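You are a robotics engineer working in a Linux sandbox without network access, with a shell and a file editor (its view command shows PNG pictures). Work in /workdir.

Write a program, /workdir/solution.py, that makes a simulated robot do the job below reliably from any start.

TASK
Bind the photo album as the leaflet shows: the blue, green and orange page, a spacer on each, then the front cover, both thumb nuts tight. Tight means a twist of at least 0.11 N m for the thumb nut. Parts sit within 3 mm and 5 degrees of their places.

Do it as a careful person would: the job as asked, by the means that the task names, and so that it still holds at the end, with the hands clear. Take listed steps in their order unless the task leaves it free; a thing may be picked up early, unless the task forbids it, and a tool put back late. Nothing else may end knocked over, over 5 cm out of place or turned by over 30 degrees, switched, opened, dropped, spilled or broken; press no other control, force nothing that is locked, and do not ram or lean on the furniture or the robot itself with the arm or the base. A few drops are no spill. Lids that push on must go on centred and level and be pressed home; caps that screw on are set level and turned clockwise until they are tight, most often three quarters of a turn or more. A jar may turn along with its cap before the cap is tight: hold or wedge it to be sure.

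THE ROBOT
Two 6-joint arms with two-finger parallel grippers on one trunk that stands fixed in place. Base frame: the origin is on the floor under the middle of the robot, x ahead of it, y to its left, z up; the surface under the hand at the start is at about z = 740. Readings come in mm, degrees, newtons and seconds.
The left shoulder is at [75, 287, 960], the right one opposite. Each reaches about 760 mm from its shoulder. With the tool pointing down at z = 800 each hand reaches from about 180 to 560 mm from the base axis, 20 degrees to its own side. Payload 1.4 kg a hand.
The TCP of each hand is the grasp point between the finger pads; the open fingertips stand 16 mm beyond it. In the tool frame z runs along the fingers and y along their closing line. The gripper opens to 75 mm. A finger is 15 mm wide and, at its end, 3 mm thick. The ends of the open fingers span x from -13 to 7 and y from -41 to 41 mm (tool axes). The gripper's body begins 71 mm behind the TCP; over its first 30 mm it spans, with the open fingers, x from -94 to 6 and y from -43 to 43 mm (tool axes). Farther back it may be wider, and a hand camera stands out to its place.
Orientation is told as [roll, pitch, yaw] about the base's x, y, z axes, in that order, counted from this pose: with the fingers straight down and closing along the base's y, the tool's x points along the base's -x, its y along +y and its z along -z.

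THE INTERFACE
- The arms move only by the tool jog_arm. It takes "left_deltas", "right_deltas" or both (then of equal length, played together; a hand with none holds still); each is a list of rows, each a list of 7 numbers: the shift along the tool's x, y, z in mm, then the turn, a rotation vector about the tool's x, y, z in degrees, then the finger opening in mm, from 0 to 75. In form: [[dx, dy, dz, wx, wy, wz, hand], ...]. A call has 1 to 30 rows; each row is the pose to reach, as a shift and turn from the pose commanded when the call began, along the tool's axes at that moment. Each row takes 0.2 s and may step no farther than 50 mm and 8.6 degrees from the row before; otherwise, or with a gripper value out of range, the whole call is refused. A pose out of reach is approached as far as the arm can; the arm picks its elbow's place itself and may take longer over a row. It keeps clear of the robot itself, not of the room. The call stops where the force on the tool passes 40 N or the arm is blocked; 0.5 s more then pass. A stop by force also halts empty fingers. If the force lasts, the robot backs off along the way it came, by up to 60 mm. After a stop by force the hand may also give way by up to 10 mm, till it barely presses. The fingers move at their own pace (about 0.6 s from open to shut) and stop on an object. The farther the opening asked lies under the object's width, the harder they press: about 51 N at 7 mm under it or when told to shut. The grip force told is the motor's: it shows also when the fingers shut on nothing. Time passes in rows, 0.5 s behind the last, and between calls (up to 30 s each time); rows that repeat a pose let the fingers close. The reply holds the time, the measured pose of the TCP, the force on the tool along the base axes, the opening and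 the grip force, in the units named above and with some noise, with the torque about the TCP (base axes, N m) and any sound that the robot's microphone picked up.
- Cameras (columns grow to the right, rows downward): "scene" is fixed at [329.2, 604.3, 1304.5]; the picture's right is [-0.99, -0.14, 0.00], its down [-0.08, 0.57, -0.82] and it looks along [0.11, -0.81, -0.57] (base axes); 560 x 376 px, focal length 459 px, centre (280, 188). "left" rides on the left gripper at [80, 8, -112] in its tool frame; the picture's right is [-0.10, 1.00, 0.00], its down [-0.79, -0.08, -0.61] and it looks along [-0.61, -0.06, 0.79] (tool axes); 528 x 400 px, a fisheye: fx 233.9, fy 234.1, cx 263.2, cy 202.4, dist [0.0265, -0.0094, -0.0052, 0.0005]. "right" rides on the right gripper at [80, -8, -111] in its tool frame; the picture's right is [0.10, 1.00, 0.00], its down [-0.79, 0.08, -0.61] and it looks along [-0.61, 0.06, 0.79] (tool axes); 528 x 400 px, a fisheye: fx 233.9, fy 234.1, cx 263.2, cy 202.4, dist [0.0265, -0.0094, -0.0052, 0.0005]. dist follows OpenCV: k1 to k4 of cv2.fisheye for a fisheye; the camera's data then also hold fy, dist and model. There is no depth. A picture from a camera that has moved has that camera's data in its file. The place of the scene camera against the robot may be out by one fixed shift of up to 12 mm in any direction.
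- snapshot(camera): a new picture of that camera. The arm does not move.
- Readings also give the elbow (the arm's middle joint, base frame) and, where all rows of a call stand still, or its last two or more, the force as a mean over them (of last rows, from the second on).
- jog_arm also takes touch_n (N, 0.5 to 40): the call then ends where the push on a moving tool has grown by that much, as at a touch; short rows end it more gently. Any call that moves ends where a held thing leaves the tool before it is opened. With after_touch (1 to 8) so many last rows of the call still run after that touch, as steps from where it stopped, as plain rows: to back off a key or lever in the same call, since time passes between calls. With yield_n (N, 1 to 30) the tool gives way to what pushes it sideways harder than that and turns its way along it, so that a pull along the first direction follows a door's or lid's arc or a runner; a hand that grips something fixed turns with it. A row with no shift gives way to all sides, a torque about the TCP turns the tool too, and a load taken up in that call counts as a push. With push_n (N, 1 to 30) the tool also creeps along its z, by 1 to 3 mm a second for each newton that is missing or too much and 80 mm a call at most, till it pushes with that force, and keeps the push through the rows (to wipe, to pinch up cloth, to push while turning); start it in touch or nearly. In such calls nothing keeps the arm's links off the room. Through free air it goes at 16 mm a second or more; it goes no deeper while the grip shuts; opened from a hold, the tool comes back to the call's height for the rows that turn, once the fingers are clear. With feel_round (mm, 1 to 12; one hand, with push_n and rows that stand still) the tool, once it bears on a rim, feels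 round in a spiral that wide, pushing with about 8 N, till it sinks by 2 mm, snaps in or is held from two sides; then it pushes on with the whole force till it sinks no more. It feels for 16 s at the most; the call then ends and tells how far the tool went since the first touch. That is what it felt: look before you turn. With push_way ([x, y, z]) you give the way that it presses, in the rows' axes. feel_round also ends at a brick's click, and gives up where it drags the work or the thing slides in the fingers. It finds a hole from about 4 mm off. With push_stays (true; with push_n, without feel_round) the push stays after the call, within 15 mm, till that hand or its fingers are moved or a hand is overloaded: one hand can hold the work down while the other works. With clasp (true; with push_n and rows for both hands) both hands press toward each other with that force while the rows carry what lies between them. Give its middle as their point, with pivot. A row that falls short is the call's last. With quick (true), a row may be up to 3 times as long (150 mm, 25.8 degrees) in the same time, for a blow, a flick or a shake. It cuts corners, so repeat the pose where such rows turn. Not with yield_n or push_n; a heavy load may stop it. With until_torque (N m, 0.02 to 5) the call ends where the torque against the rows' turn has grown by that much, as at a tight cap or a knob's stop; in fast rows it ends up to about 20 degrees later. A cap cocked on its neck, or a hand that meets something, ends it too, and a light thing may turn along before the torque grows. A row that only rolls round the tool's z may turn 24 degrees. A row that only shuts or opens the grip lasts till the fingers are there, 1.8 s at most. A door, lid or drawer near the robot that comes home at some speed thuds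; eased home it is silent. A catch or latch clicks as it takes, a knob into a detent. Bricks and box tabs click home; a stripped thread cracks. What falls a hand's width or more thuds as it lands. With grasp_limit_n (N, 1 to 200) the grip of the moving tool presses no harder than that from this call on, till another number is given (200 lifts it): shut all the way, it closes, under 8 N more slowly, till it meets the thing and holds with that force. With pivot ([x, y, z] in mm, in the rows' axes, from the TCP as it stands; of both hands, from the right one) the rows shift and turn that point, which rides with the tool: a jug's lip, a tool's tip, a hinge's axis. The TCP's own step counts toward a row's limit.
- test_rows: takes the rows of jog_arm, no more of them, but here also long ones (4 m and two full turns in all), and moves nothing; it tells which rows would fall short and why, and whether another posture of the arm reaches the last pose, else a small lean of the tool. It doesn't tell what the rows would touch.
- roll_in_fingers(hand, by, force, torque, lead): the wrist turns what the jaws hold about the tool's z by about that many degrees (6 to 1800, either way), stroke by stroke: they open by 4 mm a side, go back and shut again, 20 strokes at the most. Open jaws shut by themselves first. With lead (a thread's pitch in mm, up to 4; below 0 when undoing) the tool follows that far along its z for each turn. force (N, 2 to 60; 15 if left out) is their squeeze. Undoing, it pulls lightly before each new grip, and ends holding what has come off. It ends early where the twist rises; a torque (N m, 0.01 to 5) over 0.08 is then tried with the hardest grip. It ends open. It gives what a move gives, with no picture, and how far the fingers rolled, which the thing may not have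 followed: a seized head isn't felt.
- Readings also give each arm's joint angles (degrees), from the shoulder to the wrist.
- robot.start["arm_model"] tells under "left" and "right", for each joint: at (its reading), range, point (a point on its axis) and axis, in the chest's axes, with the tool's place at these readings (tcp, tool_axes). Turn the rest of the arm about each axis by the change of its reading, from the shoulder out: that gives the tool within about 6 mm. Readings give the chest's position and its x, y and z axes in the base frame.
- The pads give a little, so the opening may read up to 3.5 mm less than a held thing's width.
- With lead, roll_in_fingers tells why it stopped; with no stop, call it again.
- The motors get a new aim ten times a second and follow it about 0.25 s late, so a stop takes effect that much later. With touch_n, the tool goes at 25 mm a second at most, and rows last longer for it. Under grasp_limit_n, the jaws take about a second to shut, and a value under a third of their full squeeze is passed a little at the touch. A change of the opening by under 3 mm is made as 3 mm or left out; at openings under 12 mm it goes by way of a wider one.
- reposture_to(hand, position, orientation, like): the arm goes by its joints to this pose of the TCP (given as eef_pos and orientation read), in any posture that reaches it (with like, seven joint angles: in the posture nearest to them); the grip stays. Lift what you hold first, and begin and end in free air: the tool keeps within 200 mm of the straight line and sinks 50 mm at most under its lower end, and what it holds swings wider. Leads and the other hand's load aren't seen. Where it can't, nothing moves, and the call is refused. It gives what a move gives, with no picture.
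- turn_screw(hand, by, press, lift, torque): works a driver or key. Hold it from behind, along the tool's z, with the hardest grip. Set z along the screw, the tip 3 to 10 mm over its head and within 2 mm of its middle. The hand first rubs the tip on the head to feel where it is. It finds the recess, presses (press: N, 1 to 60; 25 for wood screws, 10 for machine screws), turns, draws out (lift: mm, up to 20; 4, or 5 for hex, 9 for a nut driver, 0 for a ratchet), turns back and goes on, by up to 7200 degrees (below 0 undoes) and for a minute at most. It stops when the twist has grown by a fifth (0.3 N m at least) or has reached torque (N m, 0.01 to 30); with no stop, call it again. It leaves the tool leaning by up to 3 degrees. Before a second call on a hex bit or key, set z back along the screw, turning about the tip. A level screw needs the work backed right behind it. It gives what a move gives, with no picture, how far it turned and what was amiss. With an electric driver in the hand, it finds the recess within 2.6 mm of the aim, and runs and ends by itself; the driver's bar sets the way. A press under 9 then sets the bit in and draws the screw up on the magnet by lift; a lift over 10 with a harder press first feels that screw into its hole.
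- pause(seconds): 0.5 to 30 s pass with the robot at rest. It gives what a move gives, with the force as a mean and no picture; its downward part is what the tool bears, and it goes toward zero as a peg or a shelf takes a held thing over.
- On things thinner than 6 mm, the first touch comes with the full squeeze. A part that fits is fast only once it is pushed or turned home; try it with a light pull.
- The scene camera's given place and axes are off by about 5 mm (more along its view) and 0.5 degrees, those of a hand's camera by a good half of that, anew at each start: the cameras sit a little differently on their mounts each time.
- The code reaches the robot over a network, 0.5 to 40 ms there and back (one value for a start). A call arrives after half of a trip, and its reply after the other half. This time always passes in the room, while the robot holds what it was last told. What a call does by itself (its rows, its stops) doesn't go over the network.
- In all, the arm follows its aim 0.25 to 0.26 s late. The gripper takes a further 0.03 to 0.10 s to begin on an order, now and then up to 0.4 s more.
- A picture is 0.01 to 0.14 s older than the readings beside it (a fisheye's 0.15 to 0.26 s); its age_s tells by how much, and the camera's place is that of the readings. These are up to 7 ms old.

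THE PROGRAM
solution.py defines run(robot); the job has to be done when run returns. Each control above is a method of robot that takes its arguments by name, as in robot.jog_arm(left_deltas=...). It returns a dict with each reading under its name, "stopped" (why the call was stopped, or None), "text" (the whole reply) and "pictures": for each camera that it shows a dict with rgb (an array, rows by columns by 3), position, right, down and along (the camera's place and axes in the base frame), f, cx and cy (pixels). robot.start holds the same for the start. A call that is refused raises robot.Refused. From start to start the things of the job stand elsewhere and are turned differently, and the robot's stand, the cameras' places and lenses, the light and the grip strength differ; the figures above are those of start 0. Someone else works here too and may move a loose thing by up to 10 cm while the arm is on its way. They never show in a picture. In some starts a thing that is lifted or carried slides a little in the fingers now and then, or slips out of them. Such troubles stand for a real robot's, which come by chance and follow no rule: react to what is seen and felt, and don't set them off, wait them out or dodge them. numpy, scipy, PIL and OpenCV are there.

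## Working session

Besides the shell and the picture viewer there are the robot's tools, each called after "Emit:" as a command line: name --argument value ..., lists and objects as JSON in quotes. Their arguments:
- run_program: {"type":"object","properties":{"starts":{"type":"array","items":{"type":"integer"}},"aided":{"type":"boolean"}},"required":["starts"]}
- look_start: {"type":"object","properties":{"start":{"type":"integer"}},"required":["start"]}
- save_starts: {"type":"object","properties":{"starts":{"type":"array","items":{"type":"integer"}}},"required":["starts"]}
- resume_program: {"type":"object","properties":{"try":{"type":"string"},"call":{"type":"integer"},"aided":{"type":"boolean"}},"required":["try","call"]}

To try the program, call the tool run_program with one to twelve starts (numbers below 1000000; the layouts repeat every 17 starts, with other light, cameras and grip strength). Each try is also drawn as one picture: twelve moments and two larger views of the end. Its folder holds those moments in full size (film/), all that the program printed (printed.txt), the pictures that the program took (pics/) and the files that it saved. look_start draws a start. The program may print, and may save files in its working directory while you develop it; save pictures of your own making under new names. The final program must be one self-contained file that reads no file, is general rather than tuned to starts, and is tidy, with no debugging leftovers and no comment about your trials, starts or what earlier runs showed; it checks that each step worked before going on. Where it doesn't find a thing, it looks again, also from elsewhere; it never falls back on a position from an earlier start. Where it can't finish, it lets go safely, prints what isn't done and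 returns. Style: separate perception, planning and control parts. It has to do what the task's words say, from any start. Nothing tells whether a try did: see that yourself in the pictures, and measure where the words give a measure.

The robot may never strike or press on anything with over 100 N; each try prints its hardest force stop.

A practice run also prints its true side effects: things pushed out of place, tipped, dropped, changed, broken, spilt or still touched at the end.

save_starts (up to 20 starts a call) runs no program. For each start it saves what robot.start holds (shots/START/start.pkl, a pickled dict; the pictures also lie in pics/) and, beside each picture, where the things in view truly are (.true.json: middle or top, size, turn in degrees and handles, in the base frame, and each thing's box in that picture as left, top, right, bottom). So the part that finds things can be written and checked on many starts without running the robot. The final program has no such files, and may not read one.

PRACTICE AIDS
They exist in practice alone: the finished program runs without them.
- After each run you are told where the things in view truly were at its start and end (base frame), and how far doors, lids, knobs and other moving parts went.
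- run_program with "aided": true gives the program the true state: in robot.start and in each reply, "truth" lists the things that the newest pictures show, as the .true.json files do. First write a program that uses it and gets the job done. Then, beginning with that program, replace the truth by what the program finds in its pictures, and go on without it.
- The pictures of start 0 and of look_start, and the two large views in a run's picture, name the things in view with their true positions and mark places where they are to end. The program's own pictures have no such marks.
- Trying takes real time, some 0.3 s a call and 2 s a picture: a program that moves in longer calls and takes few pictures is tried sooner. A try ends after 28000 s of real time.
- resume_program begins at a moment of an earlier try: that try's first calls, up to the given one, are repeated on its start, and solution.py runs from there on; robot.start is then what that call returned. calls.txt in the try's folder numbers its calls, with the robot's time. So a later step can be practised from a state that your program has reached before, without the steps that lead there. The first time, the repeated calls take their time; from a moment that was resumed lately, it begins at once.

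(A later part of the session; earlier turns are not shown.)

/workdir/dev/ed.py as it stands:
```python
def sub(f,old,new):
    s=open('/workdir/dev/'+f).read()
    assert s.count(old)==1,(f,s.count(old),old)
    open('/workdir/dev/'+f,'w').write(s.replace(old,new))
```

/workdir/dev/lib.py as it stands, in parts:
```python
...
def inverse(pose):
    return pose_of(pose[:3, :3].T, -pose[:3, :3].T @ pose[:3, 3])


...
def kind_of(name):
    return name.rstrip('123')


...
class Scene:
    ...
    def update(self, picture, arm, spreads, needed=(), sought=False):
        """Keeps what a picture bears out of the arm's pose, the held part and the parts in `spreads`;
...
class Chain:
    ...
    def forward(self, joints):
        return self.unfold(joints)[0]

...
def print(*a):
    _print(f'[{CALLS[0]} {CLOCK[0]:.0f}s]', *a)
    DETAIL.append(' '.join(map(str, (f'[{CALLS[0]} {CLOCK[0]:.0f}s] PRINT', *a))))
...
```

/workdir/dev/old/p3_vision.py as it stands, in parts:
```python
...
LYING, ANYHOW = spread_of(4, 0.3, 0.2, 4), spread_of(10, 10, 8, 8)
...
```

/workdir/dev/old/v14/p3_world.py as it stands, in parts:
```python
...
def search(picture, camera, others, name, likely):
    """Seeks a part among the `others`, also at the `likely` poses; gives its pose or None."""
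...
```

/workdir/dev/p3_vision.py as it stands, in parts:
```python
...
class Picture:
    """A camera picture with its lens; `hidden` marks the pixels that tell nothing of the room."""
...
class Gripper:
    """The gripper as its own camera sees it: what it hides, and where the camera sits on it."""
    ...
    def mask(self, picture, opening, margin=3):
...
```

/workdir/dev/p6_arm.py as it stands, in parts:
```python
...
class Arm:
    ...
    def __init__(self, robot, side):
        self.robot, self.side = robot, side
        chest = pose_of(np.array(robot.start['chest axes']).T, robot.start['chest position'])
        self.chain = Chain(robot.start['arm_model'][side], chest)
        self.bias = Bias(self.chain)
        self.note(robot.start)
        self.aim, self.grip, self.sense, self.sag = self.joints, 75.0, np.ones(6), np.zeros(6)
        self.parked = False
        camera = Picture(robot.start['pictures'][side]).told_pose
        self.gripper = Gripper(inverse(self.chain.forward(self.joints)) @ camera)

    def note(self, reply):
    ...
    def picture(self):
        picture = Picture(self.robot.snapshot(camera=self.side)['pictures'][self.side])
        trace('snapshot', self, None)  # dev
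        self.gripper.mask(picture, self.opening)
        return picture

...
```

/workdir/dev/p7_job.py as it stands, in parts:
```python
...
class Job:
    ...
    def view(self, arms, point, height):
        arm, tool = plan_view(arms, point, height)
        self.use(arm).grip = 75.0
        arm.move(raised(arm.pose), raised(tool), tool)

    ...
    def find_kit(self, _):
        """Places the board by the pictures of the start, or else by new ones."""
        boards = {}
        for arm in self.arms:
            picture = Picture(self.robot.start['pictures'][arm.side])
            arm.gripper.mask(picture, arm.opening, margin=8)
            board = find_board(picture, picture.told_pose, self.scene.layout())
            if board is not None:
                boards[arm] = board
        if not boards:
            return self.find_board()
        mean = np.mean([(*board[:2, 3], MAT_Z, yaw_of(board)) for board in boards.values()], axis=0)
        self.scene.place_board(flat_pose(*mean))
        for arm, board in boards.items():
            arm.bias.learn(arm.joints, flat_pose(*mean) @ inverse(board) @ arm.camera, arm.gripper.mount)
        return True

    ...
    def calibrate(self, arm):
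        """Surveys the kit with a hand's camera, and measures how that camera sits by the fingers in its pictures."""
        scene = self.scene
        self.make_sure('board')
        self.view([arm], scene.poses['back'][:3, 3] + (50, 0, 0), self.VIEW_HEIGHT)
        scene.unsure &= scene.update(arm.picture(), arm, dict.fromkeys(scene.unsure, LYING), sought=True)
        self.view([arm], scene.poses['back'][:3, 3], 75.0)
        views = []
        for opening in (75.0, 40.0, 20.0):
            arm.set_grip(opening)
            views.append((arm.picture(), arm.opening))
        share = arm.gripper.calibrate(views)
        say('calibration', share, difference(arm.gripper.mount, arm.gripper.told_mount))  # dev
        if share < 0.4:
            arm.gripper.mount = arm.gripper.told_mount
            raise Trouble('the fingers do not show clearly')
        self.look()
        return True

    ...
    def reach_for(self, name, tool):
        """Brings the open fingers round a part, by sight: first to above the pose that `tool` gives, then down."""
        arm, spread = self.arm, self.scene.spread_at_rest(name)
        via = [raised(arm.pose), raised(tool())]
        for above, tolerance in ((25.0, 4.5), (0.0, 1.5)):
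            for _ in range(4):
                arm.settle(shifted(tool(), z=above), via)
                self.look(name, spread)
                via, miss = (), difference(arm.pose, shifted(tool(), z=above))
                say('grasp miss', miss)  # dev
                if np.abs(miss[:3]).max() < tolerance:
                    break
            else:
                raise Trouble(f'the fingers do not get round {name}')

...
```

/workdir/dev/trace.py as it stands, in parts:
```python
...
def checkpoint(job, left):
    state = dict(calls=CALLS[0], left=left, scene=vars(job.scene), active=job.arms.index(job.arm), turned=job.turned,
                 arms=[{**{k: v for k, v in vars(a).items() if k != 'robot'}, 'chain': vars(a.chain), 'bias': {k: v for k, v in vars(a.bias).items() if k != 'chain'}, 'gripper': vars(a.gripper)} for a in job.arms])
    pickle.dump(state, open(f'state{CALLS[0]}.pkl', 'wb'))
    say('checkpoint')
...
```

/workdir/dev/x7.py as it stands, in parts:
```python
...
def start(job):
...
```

```bash
cd /workdir/dev; cat > e1.py <<'EOF'
from ed import sub
sub('p7_job.py','''        scene.unsure &= scene.update(arm.picture(), arm, dict.fromkeys(scene.unsure, LYING), sought=True)
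        self.view([arm], scene.poses['back'][:3, 3], 75.0)
        views = []
''','''        survey = arm.picture()
        scene.unsure &= scene.update(survey, arm, dict.fromkeys(scene.unsure, LYING), sought=True)
        views = [arm.first_view, (survey, arm.opening)]
        self.view([arm], scene.poses['back'][:3, 3], 75.0)
''')
sub('p7_job.py','''            picture = Picture(self.robot.start['pictures'][arm.side])
            arm.gripper.mask(picture, arm.opening, margin=8)
''','''            picture, opening = arm.first_view
            arm.gripper.mask(picture, opening, margin=8)
''')
sub('p6_arm.py','''        camera = Picture(robot.start['pictures'][side]).told_pose
        self.gripper = Gripper(inverse(self.chain.forward(self.joints)) @ camera)
''','''        picture = Picture(robot.start['pictures'][side])
        self.first_view = picture, self.opening
        self.gripper = Gripper(inverse(self.chain.forward(self.joints)) @ picture.told_pose)
''')
sub('p7_job.py','''        """Brings the open fingers round a part, by sight: first to above the pose that `tool` gives, then down."""
''','''        """Brings the open fingers round a part, by sight: first to above the pose that `tool` gives, then down.
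        If something low props them up there, they may grip a little higher, unless the part is a nut."""
''')
sub('p7_job.py','''                if np.abs(miss[:3]).max() < tolerance:
                    break
''','''                propped = arm.force[2] > 1.5 and 0 < miss[2] < 4.5 and kind_of(name) != 'nut'
                if np.abs(miss[:2 if propped else 3]).max() < tolerance:
                    break
''')
EOF
python e1.py; cat main.py; cat build.py; cat xlib3.py | head -40; sed -n 1,60p p3_vision.py
```

```text
_run = run
def run(robot):
    try:
        _run(robot)
    except Exception:
        say(traceback.format_exc()); raise
    finally:
        dump()
import glob,sys,re
# build.py [main file]  -> dev build ; build.py final -> tidy build
src=''.join(open(f).read() for f in sorted(glob.glob('/workdir/dev/p[0-9]_*.py')))
if sys.argv[1]=='final':
    src=''.join(l for l in src.splitlines(True) if not l.rstrip().endswith('# dev'))
else:
    src+='\n\n'+open('/workdir/dev/trace.py').read()+'\n\n'+open('/workdir/dev/'+sys.argv[1]).read()
compile(src,'s','exec')
open('/workdir/solution.py','w').write(src)
def tr(reply):
    return [(t['name'][:5],t['centre'],t['tilt'],t['foot_top_z']) for t in reply.get('truth',[]) if ('nut' in t['name'] and t['centre'][2]>770) or 'back' in t['name'] or 'front' in t['name']]
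def revive(robot,call,at=(1.0,0,19.0)):
    job,steps=restore(robot,'/workdir/runs/024_start405/state243.pkl'); CALLS[0]=call
    arm=job.arm=job.arms[1]; scene=job.scene
    for a in job.arms: a.note(robot.start); a.aim=a.joints
    job.arms[0].parked=True; arm.grip=0.0; arm.sag=np.array([0.05,0.06,0.54,-0.36,-0.08,-0.04])
    L=pickle.load(open('/workdir/runs/024_start405/log.pkl','rb'))
    e=[e for e in L if e['tag']=='look' and e['call']==255][0]
    arm.bias.learn(e['joints'],e['camera'],arm.gripper.mount)
    inh=inverse(e['camera']@inverse(arm.gripper.mount))@e['poses']['nut1']; inh[:3,3]=at
    scene.held='nut1'; scene.unsure.discard('nut1'); scene.in_hand=scene.as_gripped=inh; scene.follow(arm)
    way=flat_pose(0,0,0,yaw_of(inverse(scene.goal('nut1'))@scene.poses['nut1']))
    target=lambda h: shifted(scene.goal('nut1')@way,z=h)
    return job,steps,arm,scene,target
def raw(arm,rows,**k):
    reply=arm.robot.jog_arm(**{arm.side+'_deltas':rows},**k); arm.note(reply); trace('jog',arm,reply,rows=len(rows)); return reply
def brief(reply):
    return ' | '.join(l for l in reply['text'].split('\n') if not l.startswith(('left_','chest','right_joint','right_elbow','right joints')))
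# ======================================================================
# Perception: pictures, drawing the model, and fitting it to edges
# ======================================================================

class Picture:
    """A camera picture with its lens; `hidden` marks the pixels that tell nothing of the room."""

    def __init__(self, data):
        self.rgb = np.asarray(data['rgb'], np.float32)
        self.focal = np.array([data['f'], data.get('fy', data['f'])])
        self.centre = np.array([data['cx'], data['cy']])
        self.fisheye = data.get('model') == 'fisheye'
        self.dist = np.array(data.get('dist', np.zeros(4)))
        axes = np.c_[data['right'], data['down'], data['along']]
        self.told_pose = pose_of(Rotation.from_matrix(axes).as_matrix(), data['position'])
        self.height, self.width = self.rgb.shape[:2]
        self.hidden = np.zeros((self.height, self.width), np.uint8)
        if self.fisheye:
            rows, columns = np.mgrid[:self.height, :self.width]
            self.hidden[np.hypot(columns - self.centre[0], rows - self.centre[1]) > 1.09 * self.focal[0]] = 1

    def project(self, points):
        """Pixels of points given in the camera's frame."""
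        radius = np.hypot(points[..., 0], points[..., 1]) + 1e-9
        angle = np.arctan2(radius, points[..., 2])
        if self.fisheye:
            square = np.minimum(angle, 1.4) ** 2
            spread = angle * (1 + square * np.polyval(self.dist[::-1], square))
        else:
            spread = np.tan(np.minimum(angle, 1.4))
        return points[..., :2] * (spread / radius)[..., None] * self.focal + self.centre

    def shows(self, pixels):
        column, row = np.round(pixels[..., 0]).astype(int), np.round(pixels[..., 1]).astype(int)
        inside = (column > 0) & (row > 0) & (column < self.width - 1) & (row < self.height - 1)
        return inside & (self.hidden[row.clip(0, self.height - 1), column.clip(0, self.width - 1)] == 0)


def sample(image, pixels):
    pixels = pixels.astype(np.float32)
    return cv2.remap(image, pixels[..., 0], pixels[..., 1], cv2.INTER_LINEAR, borderMode=cv2.BORDER_REPLICATE)


def distance_to(area):
    return cv2.distanceTransform(np.uint8(~area), cv2.DIST_L2, 3)


def without_glare(rgb, where):
    """Gives brass that mirrors a lamp, and so looks white, its colour back."""
    glare = where * np.clip((rgb.min(2) - 130) / 70, 0, 1)
    return np.float32(rgb * (1 - glare[..., None] * (0, 0.15, 0.6)))


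def hues(rgb):
    """Red against blue and green against both, which a shadow does not change much."""
    red, green, blue = np.moveaxis(cv2.GaussianBlur(rgb, (0, 0), 0.8), 2, 0)
    return np.dstack([red - blue, 1.3 * green - 0.65 * (red + blue)]) / (red + green + blue + 30)[..., None]


def brightness(rgb):
```

```bash
cd /workdir/dev; export OMP_NUM_THREADS=1 OPENBLAS_NUM_THREADS=1; python build.py main.py; cat sumr.sh
```

```text
#!/bin/bash
# sumr.sh RUN : the program's messages per start
for d in /workdir/runs/$1_*; do echo "## $(basename $d) caught=$(grep -c CAUGHT $d/detail.txt) wig=$(grep -c 'after wiggle' $d/detail.txt) slid=$(grep -c SLID $d/detail.txt)"; grep 'PRINT\|Traceback\|Error' $d/detail.txt | sed 's/ [0-9]*s\] PRINT/]/; s/Trying to //; s/dropped on purpose/DROP/' | cut -c1-${2:-110} | tr '\n' ';'; echo; done
```

Emit:
run_program --starts '[420,422]'

```text
start 420: the program crashed; ended at 0 s after 0 calls; force stops 0; side effects: none; picture: runs/030_start420/film.png
truly, at the start (base frame, mm): album page middle [562.0, -20.0, 762.0], turned -90.0 degrees; album spacer middle [414.0, -155.0, 753.0], turned -90.0 degrees; album page middle [562.0, 185.0, 762.0], turned -90.0 degrees; album spacer middle [414.0, -205.0, 753.0], turned -90.0 degrees; album page middle [412.0, 185.0, 762.0], turned -90.0 degrees; album spacer middle [414.0, -255.0, 753.0], turned -90.0 degrees; front cover middle [562.0, -210.0, 763.0], turned -90.0 degrees; thumb nut middle [379.0, -315.0, 755.0], turned -90.0 degrees; thumb nut middle [439.0, -315.0, 755.0], turned -90.0 degrees; back cover middle [414.0, -20.0, 775.0], turned -90.0 degrees; photo album project board middle [484.0, -30.0, 748.0], turned -90.0 degrees; yellow rainbow t-shirt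 middle [594.0, -549.0, 773.0], its own corners (two of the hem, then the upper outer ends) [[528.0, -552.0, 741.0], [584.0, -554.0, 741.0], [622.0, -648.0, 741.0], [536.0, -471.0, 746.0]], the middle of its top edge [677.0, -555.0, 742.0], 20% lying open
truly, at the end (base frame, mm): album page middle [562.0, -20.0, 762.0], turned -90.0 degrees; album spacer middle [414.0, -155.0, 753.0], turned -90.0 degrees; album page middle [562.0, 185.0, 762.0], turned -90.0 degrees; album spacer middle [414.0, -205.0, 753.0], turned -90.0 degrees; album page middle [412.0, 185.0, 762.0], turned -90.0 degrees; album spacer middle [414.0, -255.0, 753.0], turned -90.0 degrees; front cover middle [562.0, -210.0, 763.0], turned -90.0 degrees; thumb nut middle [379.0, -315.0, 755.0], turned -90.0 degrees; thumb nut middle [439.0, -315.0, 755.0], turned -90.0 degrees; back cover middle [414.0, -20.0, 775.0], turned -90.0 degrees; photo album project board middle [484.0, -30.0, 748.0], turned -90.0 degrees; yellow rainbow t-shirt middle [594.0, -549.0, 773.0], its own corners (two of the hem, then the upper outer ends) [[528.0, -552.0, 741.0], [584.0, -554.0, 741.0], [622.0, -648.0, 741.0], [536.0, -471.0, 746.0]], the middle of its top edge [677.0, -555.0, 742.0], 20% lying open
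Traceback (most recent call last):
  File "solution.py", line 1948, in run
    _run(robot)
    ~~~~^^^^^^^
  File "solution.py", line 1877, in run
    job.run(job.steps())
    ~~~~~~~^^^^^^^^^^^^^
  File "solution.py", line 1510, in run
    checkpoint(self, len(steps))  # dev
    ~~~~~~~~~~^^^^^^^^^^^^^^^^^^
  File "solution.py", line 1929, in checkpoint
    pickle.dump(state, open(f'state{CALLS[0]}.pkl', 'wb'))
    ~~~~~~~~~~~^^^^^^^^^^^^^^^^^^^^^^^^^^^^^^^^^^^^^^^^^^^
_pickle.PicklingError: Can't pickle <class '<run_path>.Picture'>: import of module '<run_path>' failed

start 422: the program crashed; ended at 0 s after 0 calls; force stops 0; side effects: none; picture: runs/030_start422/film.png
truly, at the start (base frame, mm): album page middle [462.0, 30.0, 762.0], turned -90.0 degrees; album spacer middle [314.0, -105.0, 753.0], turned -90.0 degrees; album page middle [462.0, 235.0, 762.0], turned -90.0 degrees; album spacer middle [314.0, -155.0, 753.0], turned -90.0 degrees; album page middle [312.0, 235.0, 762.0], turned -90.0 degrees; album spacer middle [314.0, -205.0, 753.0], turned -90.0 degrees; front cover middle [473.0, -173.0, 763.0], turned 65.0 degrees; thumb nut middle [279.0, -265.0, 755.0], turned -90.0 degrees; thumb nut middle [339.0, -265.0, 755.0], turned -90.0 degrees; back cover middle [314.0, 30.0, 775.0], turned -90.0 degrees; photo album project board middle [384.0, 20.0, 748.0], turned -90.0 degrees; photo album leaflet middle [671.0, 47.0, 873.0], turned -90.0 degrees
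truly, at the end (base frame, mm): album page middle [462.0, 30.0, 762.0], turned -90.0 degrees; album spacer middle [314.0, -105.0, 753.0], turned -90.0 degrees; album page middle [462.0, 235.0, 762.0], turned -90.0 degrees; album spacer middle [314.0, -155.0, 753.0], turned -90.0 degrees; album page middle [312.0, 235.0, 762.0], turned -90.0 degrees; album spacer middle [314.0, -205.0, 753.0], turned -90.0 degrees; front cover middle [473.0, -173.0, 763.0], turned 65.0 degrees; thumb nut middle [279.0, -265.0, 755.0], turned -90.0 degrees; thumb nut middle [339.0, -265.0, 755.0], turned -90.0 degrees; back cover middle [314.0, 30.0, 775.0], turned -90.0 degrees; photo album project board middle [384.0, 20.0, 748.0], turned -90.0 degrees; photo album leaflet middle [671.0, 47.0, 873.0], turned -90.0 degrees
Traceback (most recent call last):
  File "solution.py", line 1948, in run
    _run(robot)
    ~~~~^^^^^^^
  File "solution.py", line 1877, in run
    job.run(job.steps())
    ~~~~~~~^^^^^^^^^^^^^
  File "solution.py", line 1510, in run
    checkpoint(self, len(steps))  # dev
    ~~~~~~~~~~^^^^^^^^^^^^^^^^^^
  File "solution.py", line 1929, in checkpoint
    pickle.dump(state, open(f'state{CALLS[0]}.pkl', 'wb'))
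    ~~~~~~~~~~~^^^^^^^^^^^^^^^^^^^^^^^^^^^^^^^^^^^^^^^^^^^
_pickle.PicklingError: Can't pickle <class '<run_path>.Picture'>: import of module '<run_path>' failed
```

```bash
cd /workdir/dev; export OMP_NUM_THREADS=1 OPENBLAS_NUM_THREADS=1; sed -i "s/if k != 'robot'}/if k not in ('robot', 'first_view')}/" trace.py; grep -c first_view trace.py; python build.py main.py
```

```text
1
```

Emit:
run_program --starts '[420,422]'

```text
start 420: the program ran to its end; ended at 842 s after 372 calls; force stops 0; side effects: none; picture: runs/031_start420/film.png
truly, at the start (base frame, mm): album page middle [562.0, -20.0, 762.0], turned -90.0 degrees; album spacer middle [414.0, -155.0, 753.0], turned -90.0 degrees; album page middle [562.0, 185.0, 762.0], turned -90.0 degrees; album spacer middle [414.0, -205.0, 753.0], turned -90.0 degrees; album page middle [412.0, 185.0, 762.0], turned -90.0 degrees; album spacer middle [414.0, -255.0, 753.0], turned -90.0 degrees; front cover middle [562.0, -210.0, 763.0], turned -90.0 degrees; thumb nut middle [379.0, -315.0, 755.0], turned -90.0 degrees; thumb nut middle [439.0, -315.0, 755.0], turned -90.0 degrees; back cover middle [414.0, -20.0, 775.0], turned -90.0 degrees; photo album project board middle [484.0, -30.0, 748.0], turned -90.0 degrees; yellow rainbow t-shirt middle [594.0, -549.0, 773.0], its own corners (two of the hem, then the upper outer ends) [[528.0, -552.0, 741.0], [584.0, -554.0, 741.0], [622.0, -648.0, 741.0], [536.0, -471.0, 746.0]], the middle of its top edge [677.0, -555.0, 742.0], 20% lying open
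truly, at the end (base frame, mm): album page middle [414.0, -21.0, 759.0], turned -91.0 degrees; album spacer middle [416.0, 43.0, 760.0], turned -91.0 degrees; album page middle [415.0, -20.0, 771.0], turned -90.0 degrees; album spacer middle [416.0, 44.0, 772.0], turned -90.0 degrees; album page middle [415.0, -21.0, 783.0], turned -90.0 degrees; album spacer middle [415.0, 43.0, 784.0], turned -90.0 degrees; front cover middle [416.0, -20.0, 796.0], turned -90.0 degrees; thumb nut middle [382.0, 44.0, 799.0], turned -100.0 degrees; thumb nut middle [448.0, 43.0, 799.0], turned -101.0 degrees; yellow rainbow t-shirt middle [594.0, -549.0, 773.0], its own corners (two of the hem, then the upper outer ends) [[528.0, -552.0, 741.0], [584.0, -554.0, 741.0], [622.0, -648.0, 741.0], [536.0, -471.0, 746.0]], the middle of its top edge [677.0, -555.0, 742.0], 20% lying open
[372 842s] The album is bound.

start 422: the program ran to its end; ended at 992 s after 457 calls; force stops 0; side effects: none; picture: runs/031_start422/film.png
truly, at the start (base frame, mm): album page middle [462.0, 30.0, 762.0], turned -90.0 degrees; album spacer middle [314.0, -105.0, 753.0], turned -90.0 degrees; album page middle [462.0, 235.0, 762.0], turned -90.0 degrees; album spacer middle [314.0, -155.0, 753.0], turned -90.0 degrees; album page middle [312.0, 235.0, 762.0], turned -90.0 degrees; album spacer middle [314.0, -205.0, 753.0], turned -90.0 degrees; front cover middle [473.0, -173.0, 763.0], turned 65.0 degrees; thumb nut middle [279.0, -265.0, 755.0], turned -90.0 degrees; thumb nut middle [339.0, -265.0, 755.0], turned -90.0 degrees; back cover middle [314.0, 30.0, 775.0], turned -90.0 degrees; photo album project board middle [384.0, 20.0, 748.0], turned -90.0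 degrees; photo album leaflet middle [671.0, 47.0, 873.0], turned -90.0 degrees
truly, at the end (base frame, mm): album page middle [315.0, 29.0, 759.0], turned -90.0 degrees; album spacer middle [315.0, 93.0, 760.0], turned -90.0 degrees; album page middle [315.0, 29.0, 771.0], turned -90.0 degrees; album spacer middle [315.0, 93.0, 772.0], turned -90.0 degrees; album page middle [315.0, 29.0, 783.0], turned -90.0 degrees; front cover middle [315.0, 29.0, 796.0], turned -90.0 degrees; thumb nut middle [282.0, 94.0, 799.0], turned -21.0 degrees; thumb nut middle [348.0, 94.0, 799.0], turned -69.0 degrees; yellow rainbow t-shirt middle [494.0, -499.0, 773.0], its own corners (two of the hem, then the upper outer ends) [[428.0, -502.0, 741.0], [484.0, -504.0, 741.0], [522.0, -597.0, 741.0], [437.0, -421.0, 746.0]], the middle of its top edge [577.0, -505.0, 742.0], 20% lying open; back cover middle [314.0, 30.0, 775.0], turned -91.0 degrees; photo album project board middle [384.0, 20.0, 748.0], turned -90.0 degrees
[346 753s] Trying to put on nut2: nut2 does not go on
[436 957s] Trying to try nut1 once more: nut1 is not where it should be
[457 992s] The album is bound.
```

```bash
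cd /workdir; grep -n "grasp miss\|found\|calibration" runs/031_start420/detail.txt | head -16 | cut -c1-150; echo; awk '/put on spacer1/{f=1} f' runs/031_start422/detail.txt | grep -v candidate | head -14 | cut -c1-200;  awk '/put on nut2/{f=1} f' runs/031_start422/detail.txt | grep -v "candidate\|stroke" | cut -c1-200
```

```text
5:[10 13s] calibration 0.65 [ 3.7  -5.23  1.3  -0.    0.46 -0.39]
10:[21 29s] calibration 0.7 [-2.43  2.32  4.54 -0.25 -0.15 -0.12]
17:[24 64s] grasp miss [-5.45 -0.04 -1.78  0.08  0.01  0.41]
20:[26 68s] grasp miss [-0.46  1.04 -1.87  0.13  0.    0.22]
23:[28 72s] grasp miss [ 0.43 -0.39  0.29  0.19  0.1   0.07]
49:[49 112s] grasp miss [-1.21  1.3   2.35  0.15 -0.33 -0.35]
52:[51 117s] grasp miss [ 1.14 -0.31  1.07 -0.09 -0.34 -0.07]
87:[73 160s] found green [542.65 203.17 755.92] 0.87 0.03 moved [-0.87  0.86 -0.08  0.01 -0.03  0.27]
91:[75 179s] grasp miss [-2.03 -1.36 -1.95  0.15  0.15 -0.46]
94:[77 183s] grasp miss [ 0.25 -0.19  1.19 -0.33 -0.07 -0.2 ]
119:[98 227s] grasp miss [-0.79  1.86  3.06  0.62 -0.23  0.3 ]
122:[100 231s] grasp miss [ 0.6   0.45  1.16 -0.07 -0.35 -0.09]
149:[124 278s] grasp miss [ 0.28 -1.03  4.63 -0.45 -0.39 -0.11]
152:[126 282s] grasp miss [ 0.67  0.25  0.14 -0.01  0.13  0.15]
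155:[128 286s] grasp miss [ 1.   -0.36  1.08  0.15 -0.53 -0.1 ]
178:[148 329s] grasp miss [-1.44  2.93  3.94  0.69 -0.38  0.37]

[53 95s] ===== put on spacer1
[53 95s] carry right 0.54 direct [315.63  98.06 756.  ] 0.38 lean 7.0 heading 0.64 0.38
[55 106s]     settled [ 0.08 -0.03  0.31 -0.28  0.11  0.15] sag [ 0.03 -0.01  0.12 -0.11  0.04  0.06] [-0.4 -0.1  0.2]
[56 106s]   look r cam [ 1.2  0.5  2.2  0.5 -0.   0.1] room 1300 0.67 | spacer1 [-0.4 -0.1 -0.1 -0.   0.  -0. ] [104.     0.8    0.94   0.94] 
[56 106s] grasp miss [ 0.84  1.23  1.42  0.41 -0.11  0.01]
[57 110s]     settled [-0.1  -0.12  0.02  0.17 -0.22 -0.14] sag [-0.01 -0.06  0.13 -0.05 -0.04  0.  ] [0.1 0.5 2.6]
[58 110s]   look r cam [-0.1 -0.3 -0.3 -0.2 -0.   0.1] room 1132 0.65 | spacer1 [ 0.2 -0.1 -0.1 -0.   0.  -0. ] [100.     0.76   0.95   0.94] 
[58 110s] grasp miss [-0.8  -0.67  0.29 -0.05  0.18  0.17]
[59 111s] closed 17.0
[60 111s]   look r cam [ 0.3 -0.   0.3  0.2  0.1 -0. ] room 1130 0.64 | spacer1 [-0.1 -0.8 -0.1 -0.   0.  -0. ] [55.    0.76  0.95  0.94] 
[62 120s]     settled [ 0.19 -0.11  0.45 -0.42  0.24  0.31] sag [ 0.07 -0.1   0.31 -0.21  0.05  0.13] [ 0.2  0.7 -0.6]
[63 120s]   look r cam [-1.2  0.2 -2.4 -0.5  0.1 -0. ] room 1357 0.64 | back [ 0.2 -0.2  0.   0.   0.   0. ] [78.    0.58  0.8   0.87]  | spacer1 [ 0.4 -0.  -0.2 -0.1  0.4 -0.1] [61.    0.64  0.94  0.
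[63 120s] slide 0.0
[64 124s]     settled [ 0.04  0.21 -0.03  0.08  0.1  -0.18] sag [ 0.08 -0.02  0.3  -0.18  0.09  0.06] [ 0.2  0.  -0.3]
[295 642s] ===== put on nut2
[295 642s] carry right 1.82 direct [350.27  96.93 793.  ] 59.95 lean 14.0 heading 0.71 59.95
[297 653s]     settled [-0.2   0.44 -0.39  0.08  0.36 -0.46] sag [ 0.    0.16  0.4  -0.42  0.2  -0.  ] [ 0.5 -0.7 -0.2]
[298 653s]   look r cam [1.1 2.5 3.9 0.2 0.2 0.2] room 672 0.41 | nut2 [ 0.9  0.3  0.   0.  -0.  -0. ] [48.    0.87  0.98  0.92] 
[298 653s]   look r cam [-0.8 -0.4  1.9  1.3 -0.6  0.3] room 689 0.61 | nut2 [ 0.8  0.2  0.   0.  -0.  -0. ] [50.    0.82  0.98  0.92] 
[298 653s] grasp miss [ 0.94 -0.11  2.55  0.83 -0.54  0.44]
[299 657s]     settled [-0.22  0.17 -0.2   0.02  0.38 -0.05] sag [-0.08  0.23  0.32 -0.41  0.36 -0.03] [-0.2  0.4  2.9]
[300 657s]   look r cam [ 0.4  0.6 -0.4 -0.1 -0.  -0. ] room 452 0.65 | nut2 [ 0.1  0.  -0.  -0.   0.   0. ] [48.    0.82  0.98  0.86] 
[300 657s] grasp miss [ 1.6  -1.66 -0.59 -0.5  -0.08 -0.29]
[301 661s]     settled [-0.33  0.23 -0.15  0.12 -0.18 -0.25] sag [-0.21  0.32  0.26 -0.37  0.28 -0.13] [-1.1  0.5  3.4]
[302 661s]   look r cam [ 0.2  0.   0.  -0.3 -0.1  0.1] room 453 0.65 | nut2 [-0.1  0.  -0.  -0.  -0.  -0. ] [48.    0.77  0.98  0.87] 
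[302 661s] grasp miss [ 0.47 -1.4  -0.45 -0.2   0.12  0.1 ]
[303 663s] closed 18.8
[304 663s]   look r cam [-0.1 -0.4 -0.2  0.3  0.1 -0.1] room 412 0.64
[307 673s]     settled [ 0.03  0.19  0.2   0.1  -0.14 -0.05] sag [-0.2   0.4   0.34 -0.33  0.23 -0.14] [-1.1 -0.1  0.4]
[308 673s]   look r cam [ 0.3 -0.9 -1.6 -0.7  0.5  0.1] room 628 0.65 | back [-0.2  0.  -0.  -0.  -0.   0.1] [25.    0.61  0.94  0.51] UNSEEN
[308 673s] slide 0.48
[309 678s]     settled [ 0.05 -0.13  0.28 -0.28  0.1   0.18] sag [-0.18  0.35  0.45 -0.44  0.27 -0.07] [0.7 1.9 0.4]
[310 678s]   look r cam [-0.3  0.1  0.1 -0.1  0.1 -0. ] room 657 0.63
[310 678s] holes [-0.56  0.12  2.83] slid [0. 0. 0. 0. 0. 0.]
[312 681s]   look r cam [ 0.1 -0.2  0.2  0.  -0.1 -0. ] room 652 0.64
[312 681s] in [0.23 0.01 0.3 ]
[314 687s]   look r cam [-0.1 -0.2 -0.3  0.2 -0.2 -0.5] room 643 0.65
[314 687s] in after wiggle [2.75 1.13 0.3 ]
[316 690s]   look r cam [ 0.3  0.4  0.4 -0.2  0.3  0.5] room 615 0.66
[316 690s] TUG [ -1.19 -12.66  -1.36  -0.17   0.37   0.43] [0.4 0.3 0. ]
[318 696s]     settled [-0.02 -0.04  0.33 -0.21 -0.17 -0.14] sag [-0.19  0.33  0.59 -0.52  0.2  -0.13] [1.6 0.8 0.2]
[319 696s]   look r cam [-0.1 -0.1 -0.4  0.  -0.1  0. ] room 648 0.66 | back [-0.1  0.  -0.  -0.  -0.   0.1] [24.    0.62  0.96  0.55] UNSEEN
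[319 696s] slide -0.71
[320 701s]     settled [ 0.04  0.02 -0.13 -0.01  0.17  0.19] sag [-0.18  0.34  0.53 -0.53  0.27 -0.06] [ 0.2 -0.2  0. ]
[321 701s]   look r cam [ 0.4 -0.2  0.4 -0.   0.  -0. ] room 664 0.64
[321 701s] holes [0.81 0.34 3.8 ] slid [0. 0. 0. 0. 0. 0.]
[322 705s]     settled [ 0.    0.26 -0.05  0.2   0.02 -0.01] sag [-0.18  0.44  0.51 -0.45  0.27 -0.06] [-1.1 -1.1 -0.6]
[323 705s]   look r cam [-0.1  0.1 -0.3  0.  -0.   0.1] room 645 0.63
[323 705s] holes [-0.87 -0.88  0.84] slid [0. 0. 0. 0. 0. 0.]
[324 710s]     settled [ 0.04  0.01  0.16 -0.12  0.05  0.17] sag [-0.16  0.45  0.58 -0.49  0.29  0.01] [-1.3 -2.5 -0.2]
[325 710s]   look r cam [-0.  -0.   0.4  0.1  0.  -0. ] room 658 0.63
[325 710s] holes [-0.58 -0.13  2.61] slid [0. 0. 0. 0. 0. 0.]
[327 712s]   look r cam [-0.2 -0.1 -0.1 -0.  -0.   0. ] room 644 0.64
[327 712s] in [-0.33  0.3   0.21]
[329 718s]   look r cam [ 0.7 -0.5  0.1  0.1  0.  -0.2] room 641 0.65
[329 718s] in after wiggle [1.55 0.3  0.29]
[331 721s]   look r cam [-0.5  0.5 -0.4 -0.1  0.1  0.2] room 623 0.68
[331 721s] TUG [ -0.3  -12.76  -0.38  -0.16   0.01   0.17] [-0.3  0.4 -0.8]
[333 728s]     settled [-0.1   0.09  0.13 -0.21 -0.33 -0.15] sag [-0.2   0.48  0.63 -0.58  0.16 -0.05] [-2.1 -3.5  0.2]
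[334 728s]   look r cam [-0.4 -0.2  1.1 -0.  -0.3  0. ] room 646 0.66 | back [-0.1  0.  -0.  -0.  -0.   0.1] [22.    0.65  0.96  0.58] UNSEEN
[334 728s] slide -0.65
[335 733s]     settled [ 0.06 -0.09 -0.28  0.1   0.16 -0.16] sag [-0.18  0.45  0.52 -0.54  0.23 -0.12] [0.6 0.  0.4]
[336 733s]   look r cam [ 0.3  0.4 -0.9  0.   0.3 -0.1] room 667 0.64
[336 733s] holes [0.83 1.4  3.87] slid [0. 0. 0. 0. 0. 0.]
[337 737s]     settled [ 0.02  0.1   0.11  0.06 -0.12  0.04] sag [-0.17  0.49  0.56 -0.51  0.18 -0.1 ] [-1.  -0.9  0.2]
[338 737s]   look r cam [ 0.3 -0.   0.2 -0.   0.   0. ] room 646 0.64
[338 737s] holes [-0.95 -0.65  1.83] slid [0. 0. 0. 0. 0. 0.]
[339 742s]     settled [ 0.   -0.06 -0.14 -0.01  0.13  0.1 ] sag [-0.17  0.47  0.5  -0.52  0.23 -0.06] [-0.5  0.2  0.3]
[340 742s]   look r cam [-0.1 -0.3 -0.1 -0.   0.   0. ] room 662 0.63
[340 742s] holes [0.61 0.38 3.93] slid [0. 0. 0. 0. 0. 0.]
[342 744s]   look r cam [ 0.1  0.2  0.4  0.  -0.1  0. ] room 650 0.65
[342 744s] in [0.93 0.46 0.27]
[344 750s]   look r cam [ 0.6 -0.8 -0.3  0.   0.  -0.3] room 645 0.66
[344 750s] in after wiggle [2.48 0.39 0.3 ]
[346 753s]   look r cam [-0.8  0.7 -0.7 -0.   0.1  0.3] room 628 0.66
[346 753s] TUG [ -0.69 -12.45  -0.42  -0.03   0.03   0.12] [-0.1  1.2  0.6]
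[346 753s] PRINT Trying to put on nut2: nut2 does not go on
[349 762s]     settled [ 0.06  0.09 -0.21  0.18  0.04 -0.02] sag [-0.14  0.5   0.42 -0.45  0.24 -0.07] [-0.2 -0.2 -0.3]
[353 767s]   look r cam [ 1.  -1.  -0.7 -0.1 -0.  -0.1] room 679 0.69 | nut2 [ 0.6 -0.5 -0.  -0.   0.   0. ] [50.    0.74  0.98  0.93] 
[354 769s] ===== put on nut2
[354 769s] carry left 0.01 direct [350.27  96.93 793.  ] 59.95 lean 0.0 heading 0.71 -0.05
[356 781s]     settled [0.11 0.21 0.06 0.16 0.16 0.31] sag [ 0.18  0.06  0.33 -0.18  0.1   0.31] [-0.7 -0.6  0. ]
[357 781s]   look l cam [-1.  -0.4  0.6  0.1  0.  -0.3] room 932 0.62 | nut2 [ 0.4  0.  -0.   0.   0.  -0. ] [48.    0.78  0.98  0.92] 
[357 781s] grasp miss [-3.08 -0.2  -0.59  0.46  0.35 -0.15]
[358 785s]     settled [0.04 0.12 0.07 0.2  0.21 0.2 ] sag [ 0.19  0.11  0.35 -0.1   0.18  0.39] [0.8 0.5 1.4]
[359 785s]   look l cam [-0.3 -0.  -0.4  0.  -0.1 -0. ] room 808 0.6 | nut2 [-0.1  0.1 -0.  -0.   0.   0. ] [49.    0.71  0.98  0.9 ] 
[359 785s] grasp miss [-1.44  0.8  -1.03  0.37  0.17  0.13]
[360 786s] closed 17.5
[361 786s]   look l cam [ 0.   0.  -0.1  0.1  0.   0.1] room 819 0.57
[363 794s]     settled [ 0.13 -0.28  0.3  -0.36  0.15  0.29] sag [ 0.25 -0.    0.47 -0.24  0.24  0.51] [-0.3  0.7  0.3]
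[364 794s]   look l cam [ 0.1 -0.4  0.5  0.2  0.2 -0.1] room 932 0.63 | back [-0.   0.1 -0.  -0.  -0.   0. ] [25.    0.6   0.97  0.71] UNSEEN
[364 794s] slide 0.3
[365 798s]     settled [ 0.01  0.11 -0.   -0.09  0.01 -0.19] sag [ 0.25  0.04  0.47 -0.28  0.24  0.43] [-0.7  1.4  0.3]
[366 798s]   look l cam [ 0.2 -0.4 -0.2  0.  -0.   0.1] room 920 0.65
[366 798s] holes [ 0.3  -0.3   2.18] slid [0. 0. 0. 0. 0. 0.]
[368 801s]   look l cam [-0.3  0.2  0.5  0.   0.1 -0. ] room 909 0.65
[368 801s] in [0.62 0.21 0.42]
[370 807s]   look l cam [ 0.4  0.5 -0.3 -0.   0.  -0. ] room 924 0.65
[370 807s] in after wiggle [1.45 0.77 0.44]
[372 810s]   look l cam [ 0.9  0.2 -0.7  0.  -0.   0.1] room 932 0.63
[372 810s] TUG [  2.67 -12.98  -0.13  -0.05  -0.02   0.23] [ 0.1  0.  -1. ]
[374 816s]     settled [-0.12  0.04 -0.1   0.04 -0.07 -0.15] sag [ 0.2   0.06  0.43 -0.26  0.21  0.37] [ 0.6 -1.3  0.7]
[375 816s]   look l cam [-1.2 -0.5  0.7 -0.1 -0.  -0.2] room 931 0.64 | back [-0.1  0.3 -0.  -0.  -0.   0.1] [27.    0.89  0.98  0.83] UNSEEN
[375 816s] slide 0.4
[376 820s]     settled [-0.15  0.19  0.07  0.12 -0.02 -0.04] sag [ 0.14  0.13  0.46 -0.21  0.21  0.36] [-1.8  1.7  0.1]
[377 820s]   look l cam [-0.2 -0.8 -0.3 -0.3 -0.3 -0.1] room 933 0.66
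[377 820s] holes [-0.3  -0.11  1.92] slid [0. 0. 0. 0. 0. 0.]
[379 823s]   look l cam [0.4 0.9 0.2 0.3 0.3 0.1] room 913 0.64
[379 823s] in [-1.25  1.32 -3.3 ]
[383 830s]   look l cam [ 0.4 -0.1 -0.8  0.   0.3  0.3] room 657 0.56 | nut2 [-0.1  0.  -1.7 -0.  -0.   0. ] [48.    0.72  0.99  0.86]  | back [0. 0. 0. 0. 0. 0.] [0.   0.   0.75 0.33] UNSEEN
[383 830s] placed [-0.11  0.04  2.34]
[383 830s] checkpoint
[383 830s] ===== tighten nut2
[383 830s] turning left 0 45 -135
[385 840s]     settled [-0.01  0.02 -0.18  0.29 -0.15  0.05] sag [ 0.14  0.14  0.39 -0.09  0.15  0.38] [ 0.3  0.6 -0.6]
[386 840s]   look l cam [-1.6  0.2  0.5  0.1 -0.3 -0.2] room 777 0.65 | nut2 [-0.   0.1  1.4 -0.  -0.   0. ] [48.    0.51  0.98  0.85] 
[386 840s] grasp miss [-1.02 -0.07  1.73  0.06 -0.16 -0.15]
[387 844s]     settled [ 0.11 -0.12 -0.17 -0.02  0.08  0.16] sag [ 0.19  0.09  0.32 -0.1   0.18  0.45] [0.5 0.3 0.8]
[388 844s]   look l cam [-0.7  0.6 -0.3  0.  -0.1 -0.1] room 704 0.64 | nut2 [ 0.  0.  1. -0.  0.  0.] [49.    0.25  0.91  0.7 ] 
[388 844s] grasp miss [ 0.77 -0.66  1.06 -0.06 -0.43 -0.08]
[396 854s] loose [0.02 0.02] [0.   0.03 0.02 0.03 0.02]
[420 933s] STOP stopped in row 6 (left hand): the torque grew by the amount asked; the commanded pose is now the measured one [349.1   98.22 814.66]
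[429 944s] tight [-0.03  0.  ] [0.15 0.18 0.17 0.22 0.22]
[432 947s]   look l cam [ 0.9 -0.5 -0.5 -0.1  0.1  0.1] room 1065 0.67 | nut2 [-0.   0.1 -1.9 -0.  -0.  -0. ] [49.    0.72  0.97  0.73] 
[432 947s] nut True 2084.82 [-0.01  0.14 -1.9 ]
[432 947s] checkpoint
[432 947s] ===== try nut1 once more
[432 947s] turning left 0 45 -135
[433 953s]     settled [ 0.02  0.03  0.04 -0.56  0.05  0.16] sag [ 0.2   0.11  0.34 -0.33  0.2   0.51] [-0.2  0.1 -0.5]
[434 953s]   look l cam [-0.9  0.1  1.3  0.1  0.  -0.1] room 743 0.68 | nut1 [-0.   0.   0.7 -0.  -0.  -0. ] [50.    0.46  0.98  0.83] 
[434 953s] grasp miss [ 0.91 -0.97  0.97 -0.14 -0.41  0.05]
[435 957s]     settled [ 0.05  0.22 -0.26  0.13  0.1   0.11] sag [ 0.22  0.2   0.23 -0.27  0.24  0.55] [0.6 0.5 0.6]
[436 957s]   look l cam [-0.1 -0.1 -0.7  0.1 -0.1  0. ] room 588 0.66 | nut1 [-0.   0.   0.4 -0.  -0.   0. ] [49.    0.23  0.92  0.62] UNSEEN
[436 957s]   look l cam [-0.  -0.1 -0.6  0.1 -0.1  0. ] room 586 0.66 | nut1 [-0.   0.   0.6 -0.  -0.   0. ] [48.    0.23  0.92  0.63] UNSEEN
[436 957s] PRINT Trying to try nut1 once more: nut1 is not where it should be
[439 962s] ===== try nut1 once more
[441 965s]   look l cam [ 0.2 -0.6 -1.2 -0.1 -0.2  0.3] room 722 0.69
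[441 965s] found nut1 [284.24  97.01 791.31] -0.05 0.0 moved [ 0.05 -0.02 -0.51  0.    0.    0.  ]
[441 965s] turning left 0 45 -135
[442 972s]     settled [ 0.07  0.14 -0.09 -0.15 -0.09 -0.18] sag [ 0.25  0.25  0.2  -0.33  0.2   0.48] [-0.5  0.4 -0.6]
[443 972s]   look l cam [-0.4  0.8  1.5 -0.   0.2 -0.2] room 747 0.68 | nut1 [-0.   0.   0.7 -0.  -0.  -0. ] [48.    0.44  0.98  0.83] 
[443 972s] grasp miss [-0.31 -0.34  0.93 -0.13  0.15 -0.47]
[444 976s]     settled [-0.01  0.08  0.1  -0.34 -0.12 -0.18] sag [ 0.24  0.28  0.24 -0.47  0.16  0.41] [-1.2  0.7  1.1]
[445 976s]   look l cam [ 0.6  0.4  0.4 -0.  -0.1  0.1] room 596 0.67 | nut1 [-0.   0.   0.5  0.  -0.  -0. ] [49.    0.27  0.91  0.63] 
[445 976s] grasp miss [ 0.97 -0.02 -0.17 -0.2  -0.19 -0.11]
[453 985s] tight [0.   0.03] [ 0.16 -0.04  0.15  0.24  0.3 ]
[456 988s]   look l cam [-0.1 -1.1 -1.8  0.   0.2 -0.1] room 834 0.71 | nut1 [-0.   0.1 -2.3 -0.  -0.  -0. ] [49.    0.77  0.97  0.7 ] 
[456 988s] nut True 2102.3 [-0.02  0.11 -2.28]
[456 988s] checkpoint
[457 992s] PRINT The album is bound.
[457 992s] end
```

```bash
cd /workdir/dev; cat > t65.py <<'EOF'
import glob,re,numpy as np,sys
np.set_printoptions(precision=2,suppress=True,linewidth=170)
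rows=[]
pat=sys.argv[1:]
for f in sorted(sum([glob.glob(f'/workdir/runs/{p}_*/detail.txt') for p in pat],[])):
    lines=open(f).read().split('\n'); what=None
    for i,l in enumerate(lines):
        if '=====' in l: what=l.split('===== ')[1]
        if 'carry' in l: side=l.split('carry ')[1][0]; head=l.split()[-1]; lean=l.split('lean ')[1].split()[0]
        if re.search(r'\] in \[',l):
            m=np.array(re.findall(r'\[([^\]]*)\]',l)[-1].split(),float)
            rows.append([f.split('/')[-2],what,side,lean,head,m,None])
        if 'in after wiggle' in l:
            rows[-1][-1]=np.array(re.findall(r'\[([^\]]*)\]',l)[-1].split(),float)
for kind in ('blue','green','orange','front','spacer','nut1','nut2'):
    R=[r for r in rows if kind in r[1]]
    lim=-0.8 if 'nut' in kind else -1.8
    direct=[r for r in R if r[6] is None]; wig=[r for r in R if r[6] is not None and r[6][2::3].max()<lim]; bad=[r for r in R if r[6] is not None and r[6][2::3].max()>=lim]
    print(kind,len(R),'direct',len(direct),'wiggle',len(wig),'fail',len(bad))
    if 'nut' in kind:
        print('  direct mean',np.mean([r[5] for r in direct],0),'std',np.std([r[5] for r in direct],0))
        for r in wig: print('  W',r[0],r[2:5],r[5],r[6])
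        for r in bad: print('  F',r[0],r[2:5],r[5],r[6])
EOF
python t65.py 022 029 031
```

```text
blue 26 direct 24 wiggle 2 fail 0
green 24 direct 23 wiggle 1 fail 0
orange 24 direct 22 wiggle 2 fail 0
front 24 direct 22 wiggle 2 fail 0
spacer 74 direct 72 wiggle 1 fail 1
nut1 25 direct 15 wiggle 9 fail 1
  direct mean [ 0.13  0.55 -2.61] std [0.34 0.38 0.71]
  W 022_start307 ['r', '14.0', '60.21'] [ 0.04 -0.31  1.2 ] [ 0.65  1.55 -2.52]
  W 022_start310 ['r', '0.0', '26.88'] [0.36 0.28 0.49] [ 0.94  1.28 -2.99]
  W 022_start311 ['r', '7.0', '28.87'] [-0.17 -0.17  1.2 ] [ 0.35  1.38 -2.4 ]
  W 029_start414 ['r', '14.0', '57.72'] [ 0.36 -0.04  1.26] [ 0.71  1.34 -2.45]
  W 029_start416 ['l', '0.0', '2.16'] [-0.15 -1.11  0.42] [ 0.38  0.74 -2.93]
  W 029_start417 ['l', '7.0', '-0.68'] [ 0.51  0.31 -0.58] [ 0.67  0.81 -3.4 ]
  W 029_start419 ['r', '7.0', '28.72'] [ 0.44 -0.55  0.55] [ 0.07  1.13 -2.93]
  W 031_start420 ['r', '14.0', '30.29'] [ 0.71 -0.55  0.96] [ 0.43  0.92 -2.56]
  W 031_start422 ['r', '7.0', '60.1'] [ 0.19 -0.39  2.19] [-0.44  1.51 -1.28]
  F 022_start306 ['r', '7.0', '30.27'] [1.1  0.25 1.53] [2.23 1.13 1.8 ]
nut2 29 direct 21 wiggle 3 fail 5
  direct mean [ 0.31  0.48 -3.18] std [0.51 0.39 0.32]
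  W 022_start305 ['r', '14.0', '57.14'] [-0.17 -0.68  0.56] [ 0.55  0.59 -3.1 ]
  W 022_start311 ['r', '14.0', '28.83'] [ 0.05 -0.13  0.51] [ 1.04  0.74 -3.11]
  W 029_start419 ['r', '14.0', '28.66'] [-0.38 -0.42  0.43] [ 1.91  0.98 -3.03]
  F 022_start303 ['r', '14.0', '60.35'] [0.39 0.14 0.42] [ 1.97 -0.23  0.43]
  F 031_start422 ['r', '14.0', '59.95'] [0.23 0.01 0.3 ] [2.75 1.13 0.3 ]
  F 031_start422 ['r', '14.0', '59.95'] [-0.33  0.3   0.21] [1.55 0.3  0.29]
  F 031_start422 ['r', '14.0', '59.95'] [0.93 0.46 0.27] [2.48 0.39 0.3 ]
  F 031_start422 ['l', '0.0', '-0.05'] [0.62 0.21 0.42] [1.45 0.77 0.44]
```

```bash
cd /workdir/dev; cat > t66.py <<'EOF'
import glob,re,numpy as np,sys
np.set_printoptions(precision=2,suppress=True,linewidth=170)
D={}
for f in sorted(sum([glob.glob(f'/workdir/runs/{p}_*/detail.txt') for p in sys.argv[1:]],[])):
    lines=open(f).read().split('\n'); what=None
    for i,l in enumerate(lines):
        if '=====' in l: what=l.split('===== ')[1].split()[-1]; tight='put on' not in l
        if 'carry' in l: side=l.split('carry ')[1][0]
        b=re.findall(r'\[([^\]]*)\]',l)
        if '] holes' in l: last=np.array(b[1].split(),float)
        if re.search(r'\] in \[',l):
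            D.setdefault((what,'aim'),[]).append(last); m=np.array(b[-1].split(),float)
            D.setdefault((what,'in' if m[2]<-1 else 'out'),[]).append(m)
        if '] placed' in l: D.setdefault((what,'placed'),[]).append(np.array(b[1].split(),float))
        if '] nut True' in l: D.setdefault((what,'tight'),[]).append(np.array(b[1].split(),float))
for k,v in sorted(D.items()): print(k,len(v),np.mean(v,0),np.std(v,0))
EOF
python t66.py 022 029 031
```

```text
('blue', 'aim') 26 [-0.17 -0.03  3.01 -0.17 -0.02  3.  ] [0.3  0.4  0.88 0.3  0.43 0.96]
('blue', 'in') 25 [ 0.02  0.07 -4.75  0.01  0.1  -4.85] [0.43 0.57 1.02 0.42 0.59 1.15]
('blue', 'out') 1 [-1.67  0.47 -0.1  -1.67  0.56 -0.28] [0. 0. 0. 0. 0. 0.]
('blue', 'placed') 26 [ 0.2  -0.02 -0.08  0.2   0.21 -0.27] [0.38 0.53 0.25 0.38 0.41 0.19]
('front', 'aim') 24 [ 0.08 -0.16  2.95  0.08 -0.12  3.01] [0.37 0.47 1.18 0.37 0.41 1.22]
('front', 'in') 22 [ 0.23  0.18 -4.24  0.23  0.2  -4.34] [0.38 0.39 0.78 0.38 0.42 0.83]
('front', 'out') 2 [-0.12 -1.08 -0.21 -0.11 -0.81 -0.48] [0.44 0.08 0.21 0.43 0.   0.21]
('front', 'placed') 24 [ 0.27  0.31 -1.05  0.27  0.42 -1.46] [0.3  0.34 0.2  0.3  0.38 0.19]
('green', 'aim') 24 [-0.07  0.1   3.24 -0.07  0.16  3.21] [0.35 0.26 0.67 0.35 0.31 0.79]
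('green', 'in') 23 [ 0.11  0.31 -4.83  0.11  0.38 -4.96] [0.38 0.41 0.75 0.38 0.39 0.79]
('green', 'out') 1 [ 0.99  1.06 -0.69  0.99  0.98 -1.03] [0. 0. 0. 0. 0. 0.]
('green', 'placed') 24 [ 0.23  0.31 -0.21  0.22  0.42 -0.54] [0.34 0.27 0.27 0.34 0.23 0.19]
('more', 'tight') 24 [0.01 0.04 0.21] [0.02 0.03 0.87]
('nut1', 'aim') 25 [ 0.01 -0.07  2.91] [0.4  0.42 1.02]
('nut1', 'in') 15 [ 0.13  0.55 -2.61] [0.34 0.38 0.71]
('nut1', 'out') 10 [ 0.34 -0.23  0.92] [0.37 0.43 0.71]
('nut1', 'placed') 24 [-0.01  0.    3.66] [0.09 0.09 0.65]
('nut1', 'tight') 24 [0.01 0.05 0.11] [0.03 0.04 0.87]
('nut2', 'aim') 29 [-0.02 -0.    2.88] [0.42 0.32 0.83]
('nut2', 'in') 21 [ 0.31  0.48 -3.18] [0.51 0.39 0.32]
('nut2', 'out') 8 [ 0.17 -0.01  0.39] [0.44 0.36 0.11]
('nut2', 'placed') 24 [0.05 0.02 3.65] [0.05 0.02 0.8 ]
('nut2', 'tight') 24 [0.02 0.03 0.43] [0.02 0.03 0.82]
('orange', 'aim') 24 [-0.07 -0.02  3.25 -0.07 -0.01  3.22] [0.32 0.45 0.85 0.32 0.47 1.04]
('orange', 'in') 23 [ 0.29  0.37 -4.5   0.29  0.34 -4.65] [0.45 0.47 1.05 0.45 0.49 1.11]
('orange', 'out') 1 [ 0.13  0.17 -0.2   0.13  0.16 -0.5 ] [0. 0. 0. 0. 0. 0.]
('orange', 'placed') 24 [0.25 0.46 0.07 0.24 0.48 0.02] [0.32 0.29 0.38 0.32 0.28 0.33]
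('spacer1', 'aim') 26 [ 0.21 -0.1   2.9   0.21 -0.13  2.96] [0.34 0.33 0.9  0.34 0.36 1.01]
('spacer1', 'in') 26 [ 0.21 -0.06 -4.48  0.21 -0.06 -4.63] [0.41 0.68 1.04 0.4  0.63 1.2 ]
('spacer1', 'placed') 25 [-0.04 -0.03 -0.33 -0.04  0.07 -0.37] [0.12 0.25 0.46 0.12 0.21 0.4 ]
('spacer2', 'aim') 24 [-0.08 -0.01  2.97 -0.08 -0.    3.  ] [0.51 0.36 0.71 0.51 0.29 0.78]
('spacer2', 'in') 24 [ 0.16 -0.09 -4.45  0.16 -0.15 -4.62] [0.4  0.55 1.04 0.41 0.52 1.1 ]
('spacer2', 'placed') 24 [ 0.01  0.07 -0.23  0.02  0.14 -0.26] [0.1  0.35 0.54 0.11 0.25 0.54]
('spacer3', 'aim') 24 [-0.1  -0.04  3.06 -0.1  -0.03  3.05] [0.37 0.36 0.81 0.37 0.42 0.89]
('spacer3', 'in') 24 [ 0.24 -0.11 -4.74  0.24 -0.13 -4.87] [0.32 0.33 0.73 0.32 0.29 0.81]
('spacer3', 'placed') 24 [-0.    0.3  -0.54 -0.    0.24 -0.48] [0.11 0.28 0.34 0.11 0.26 0.34]
```

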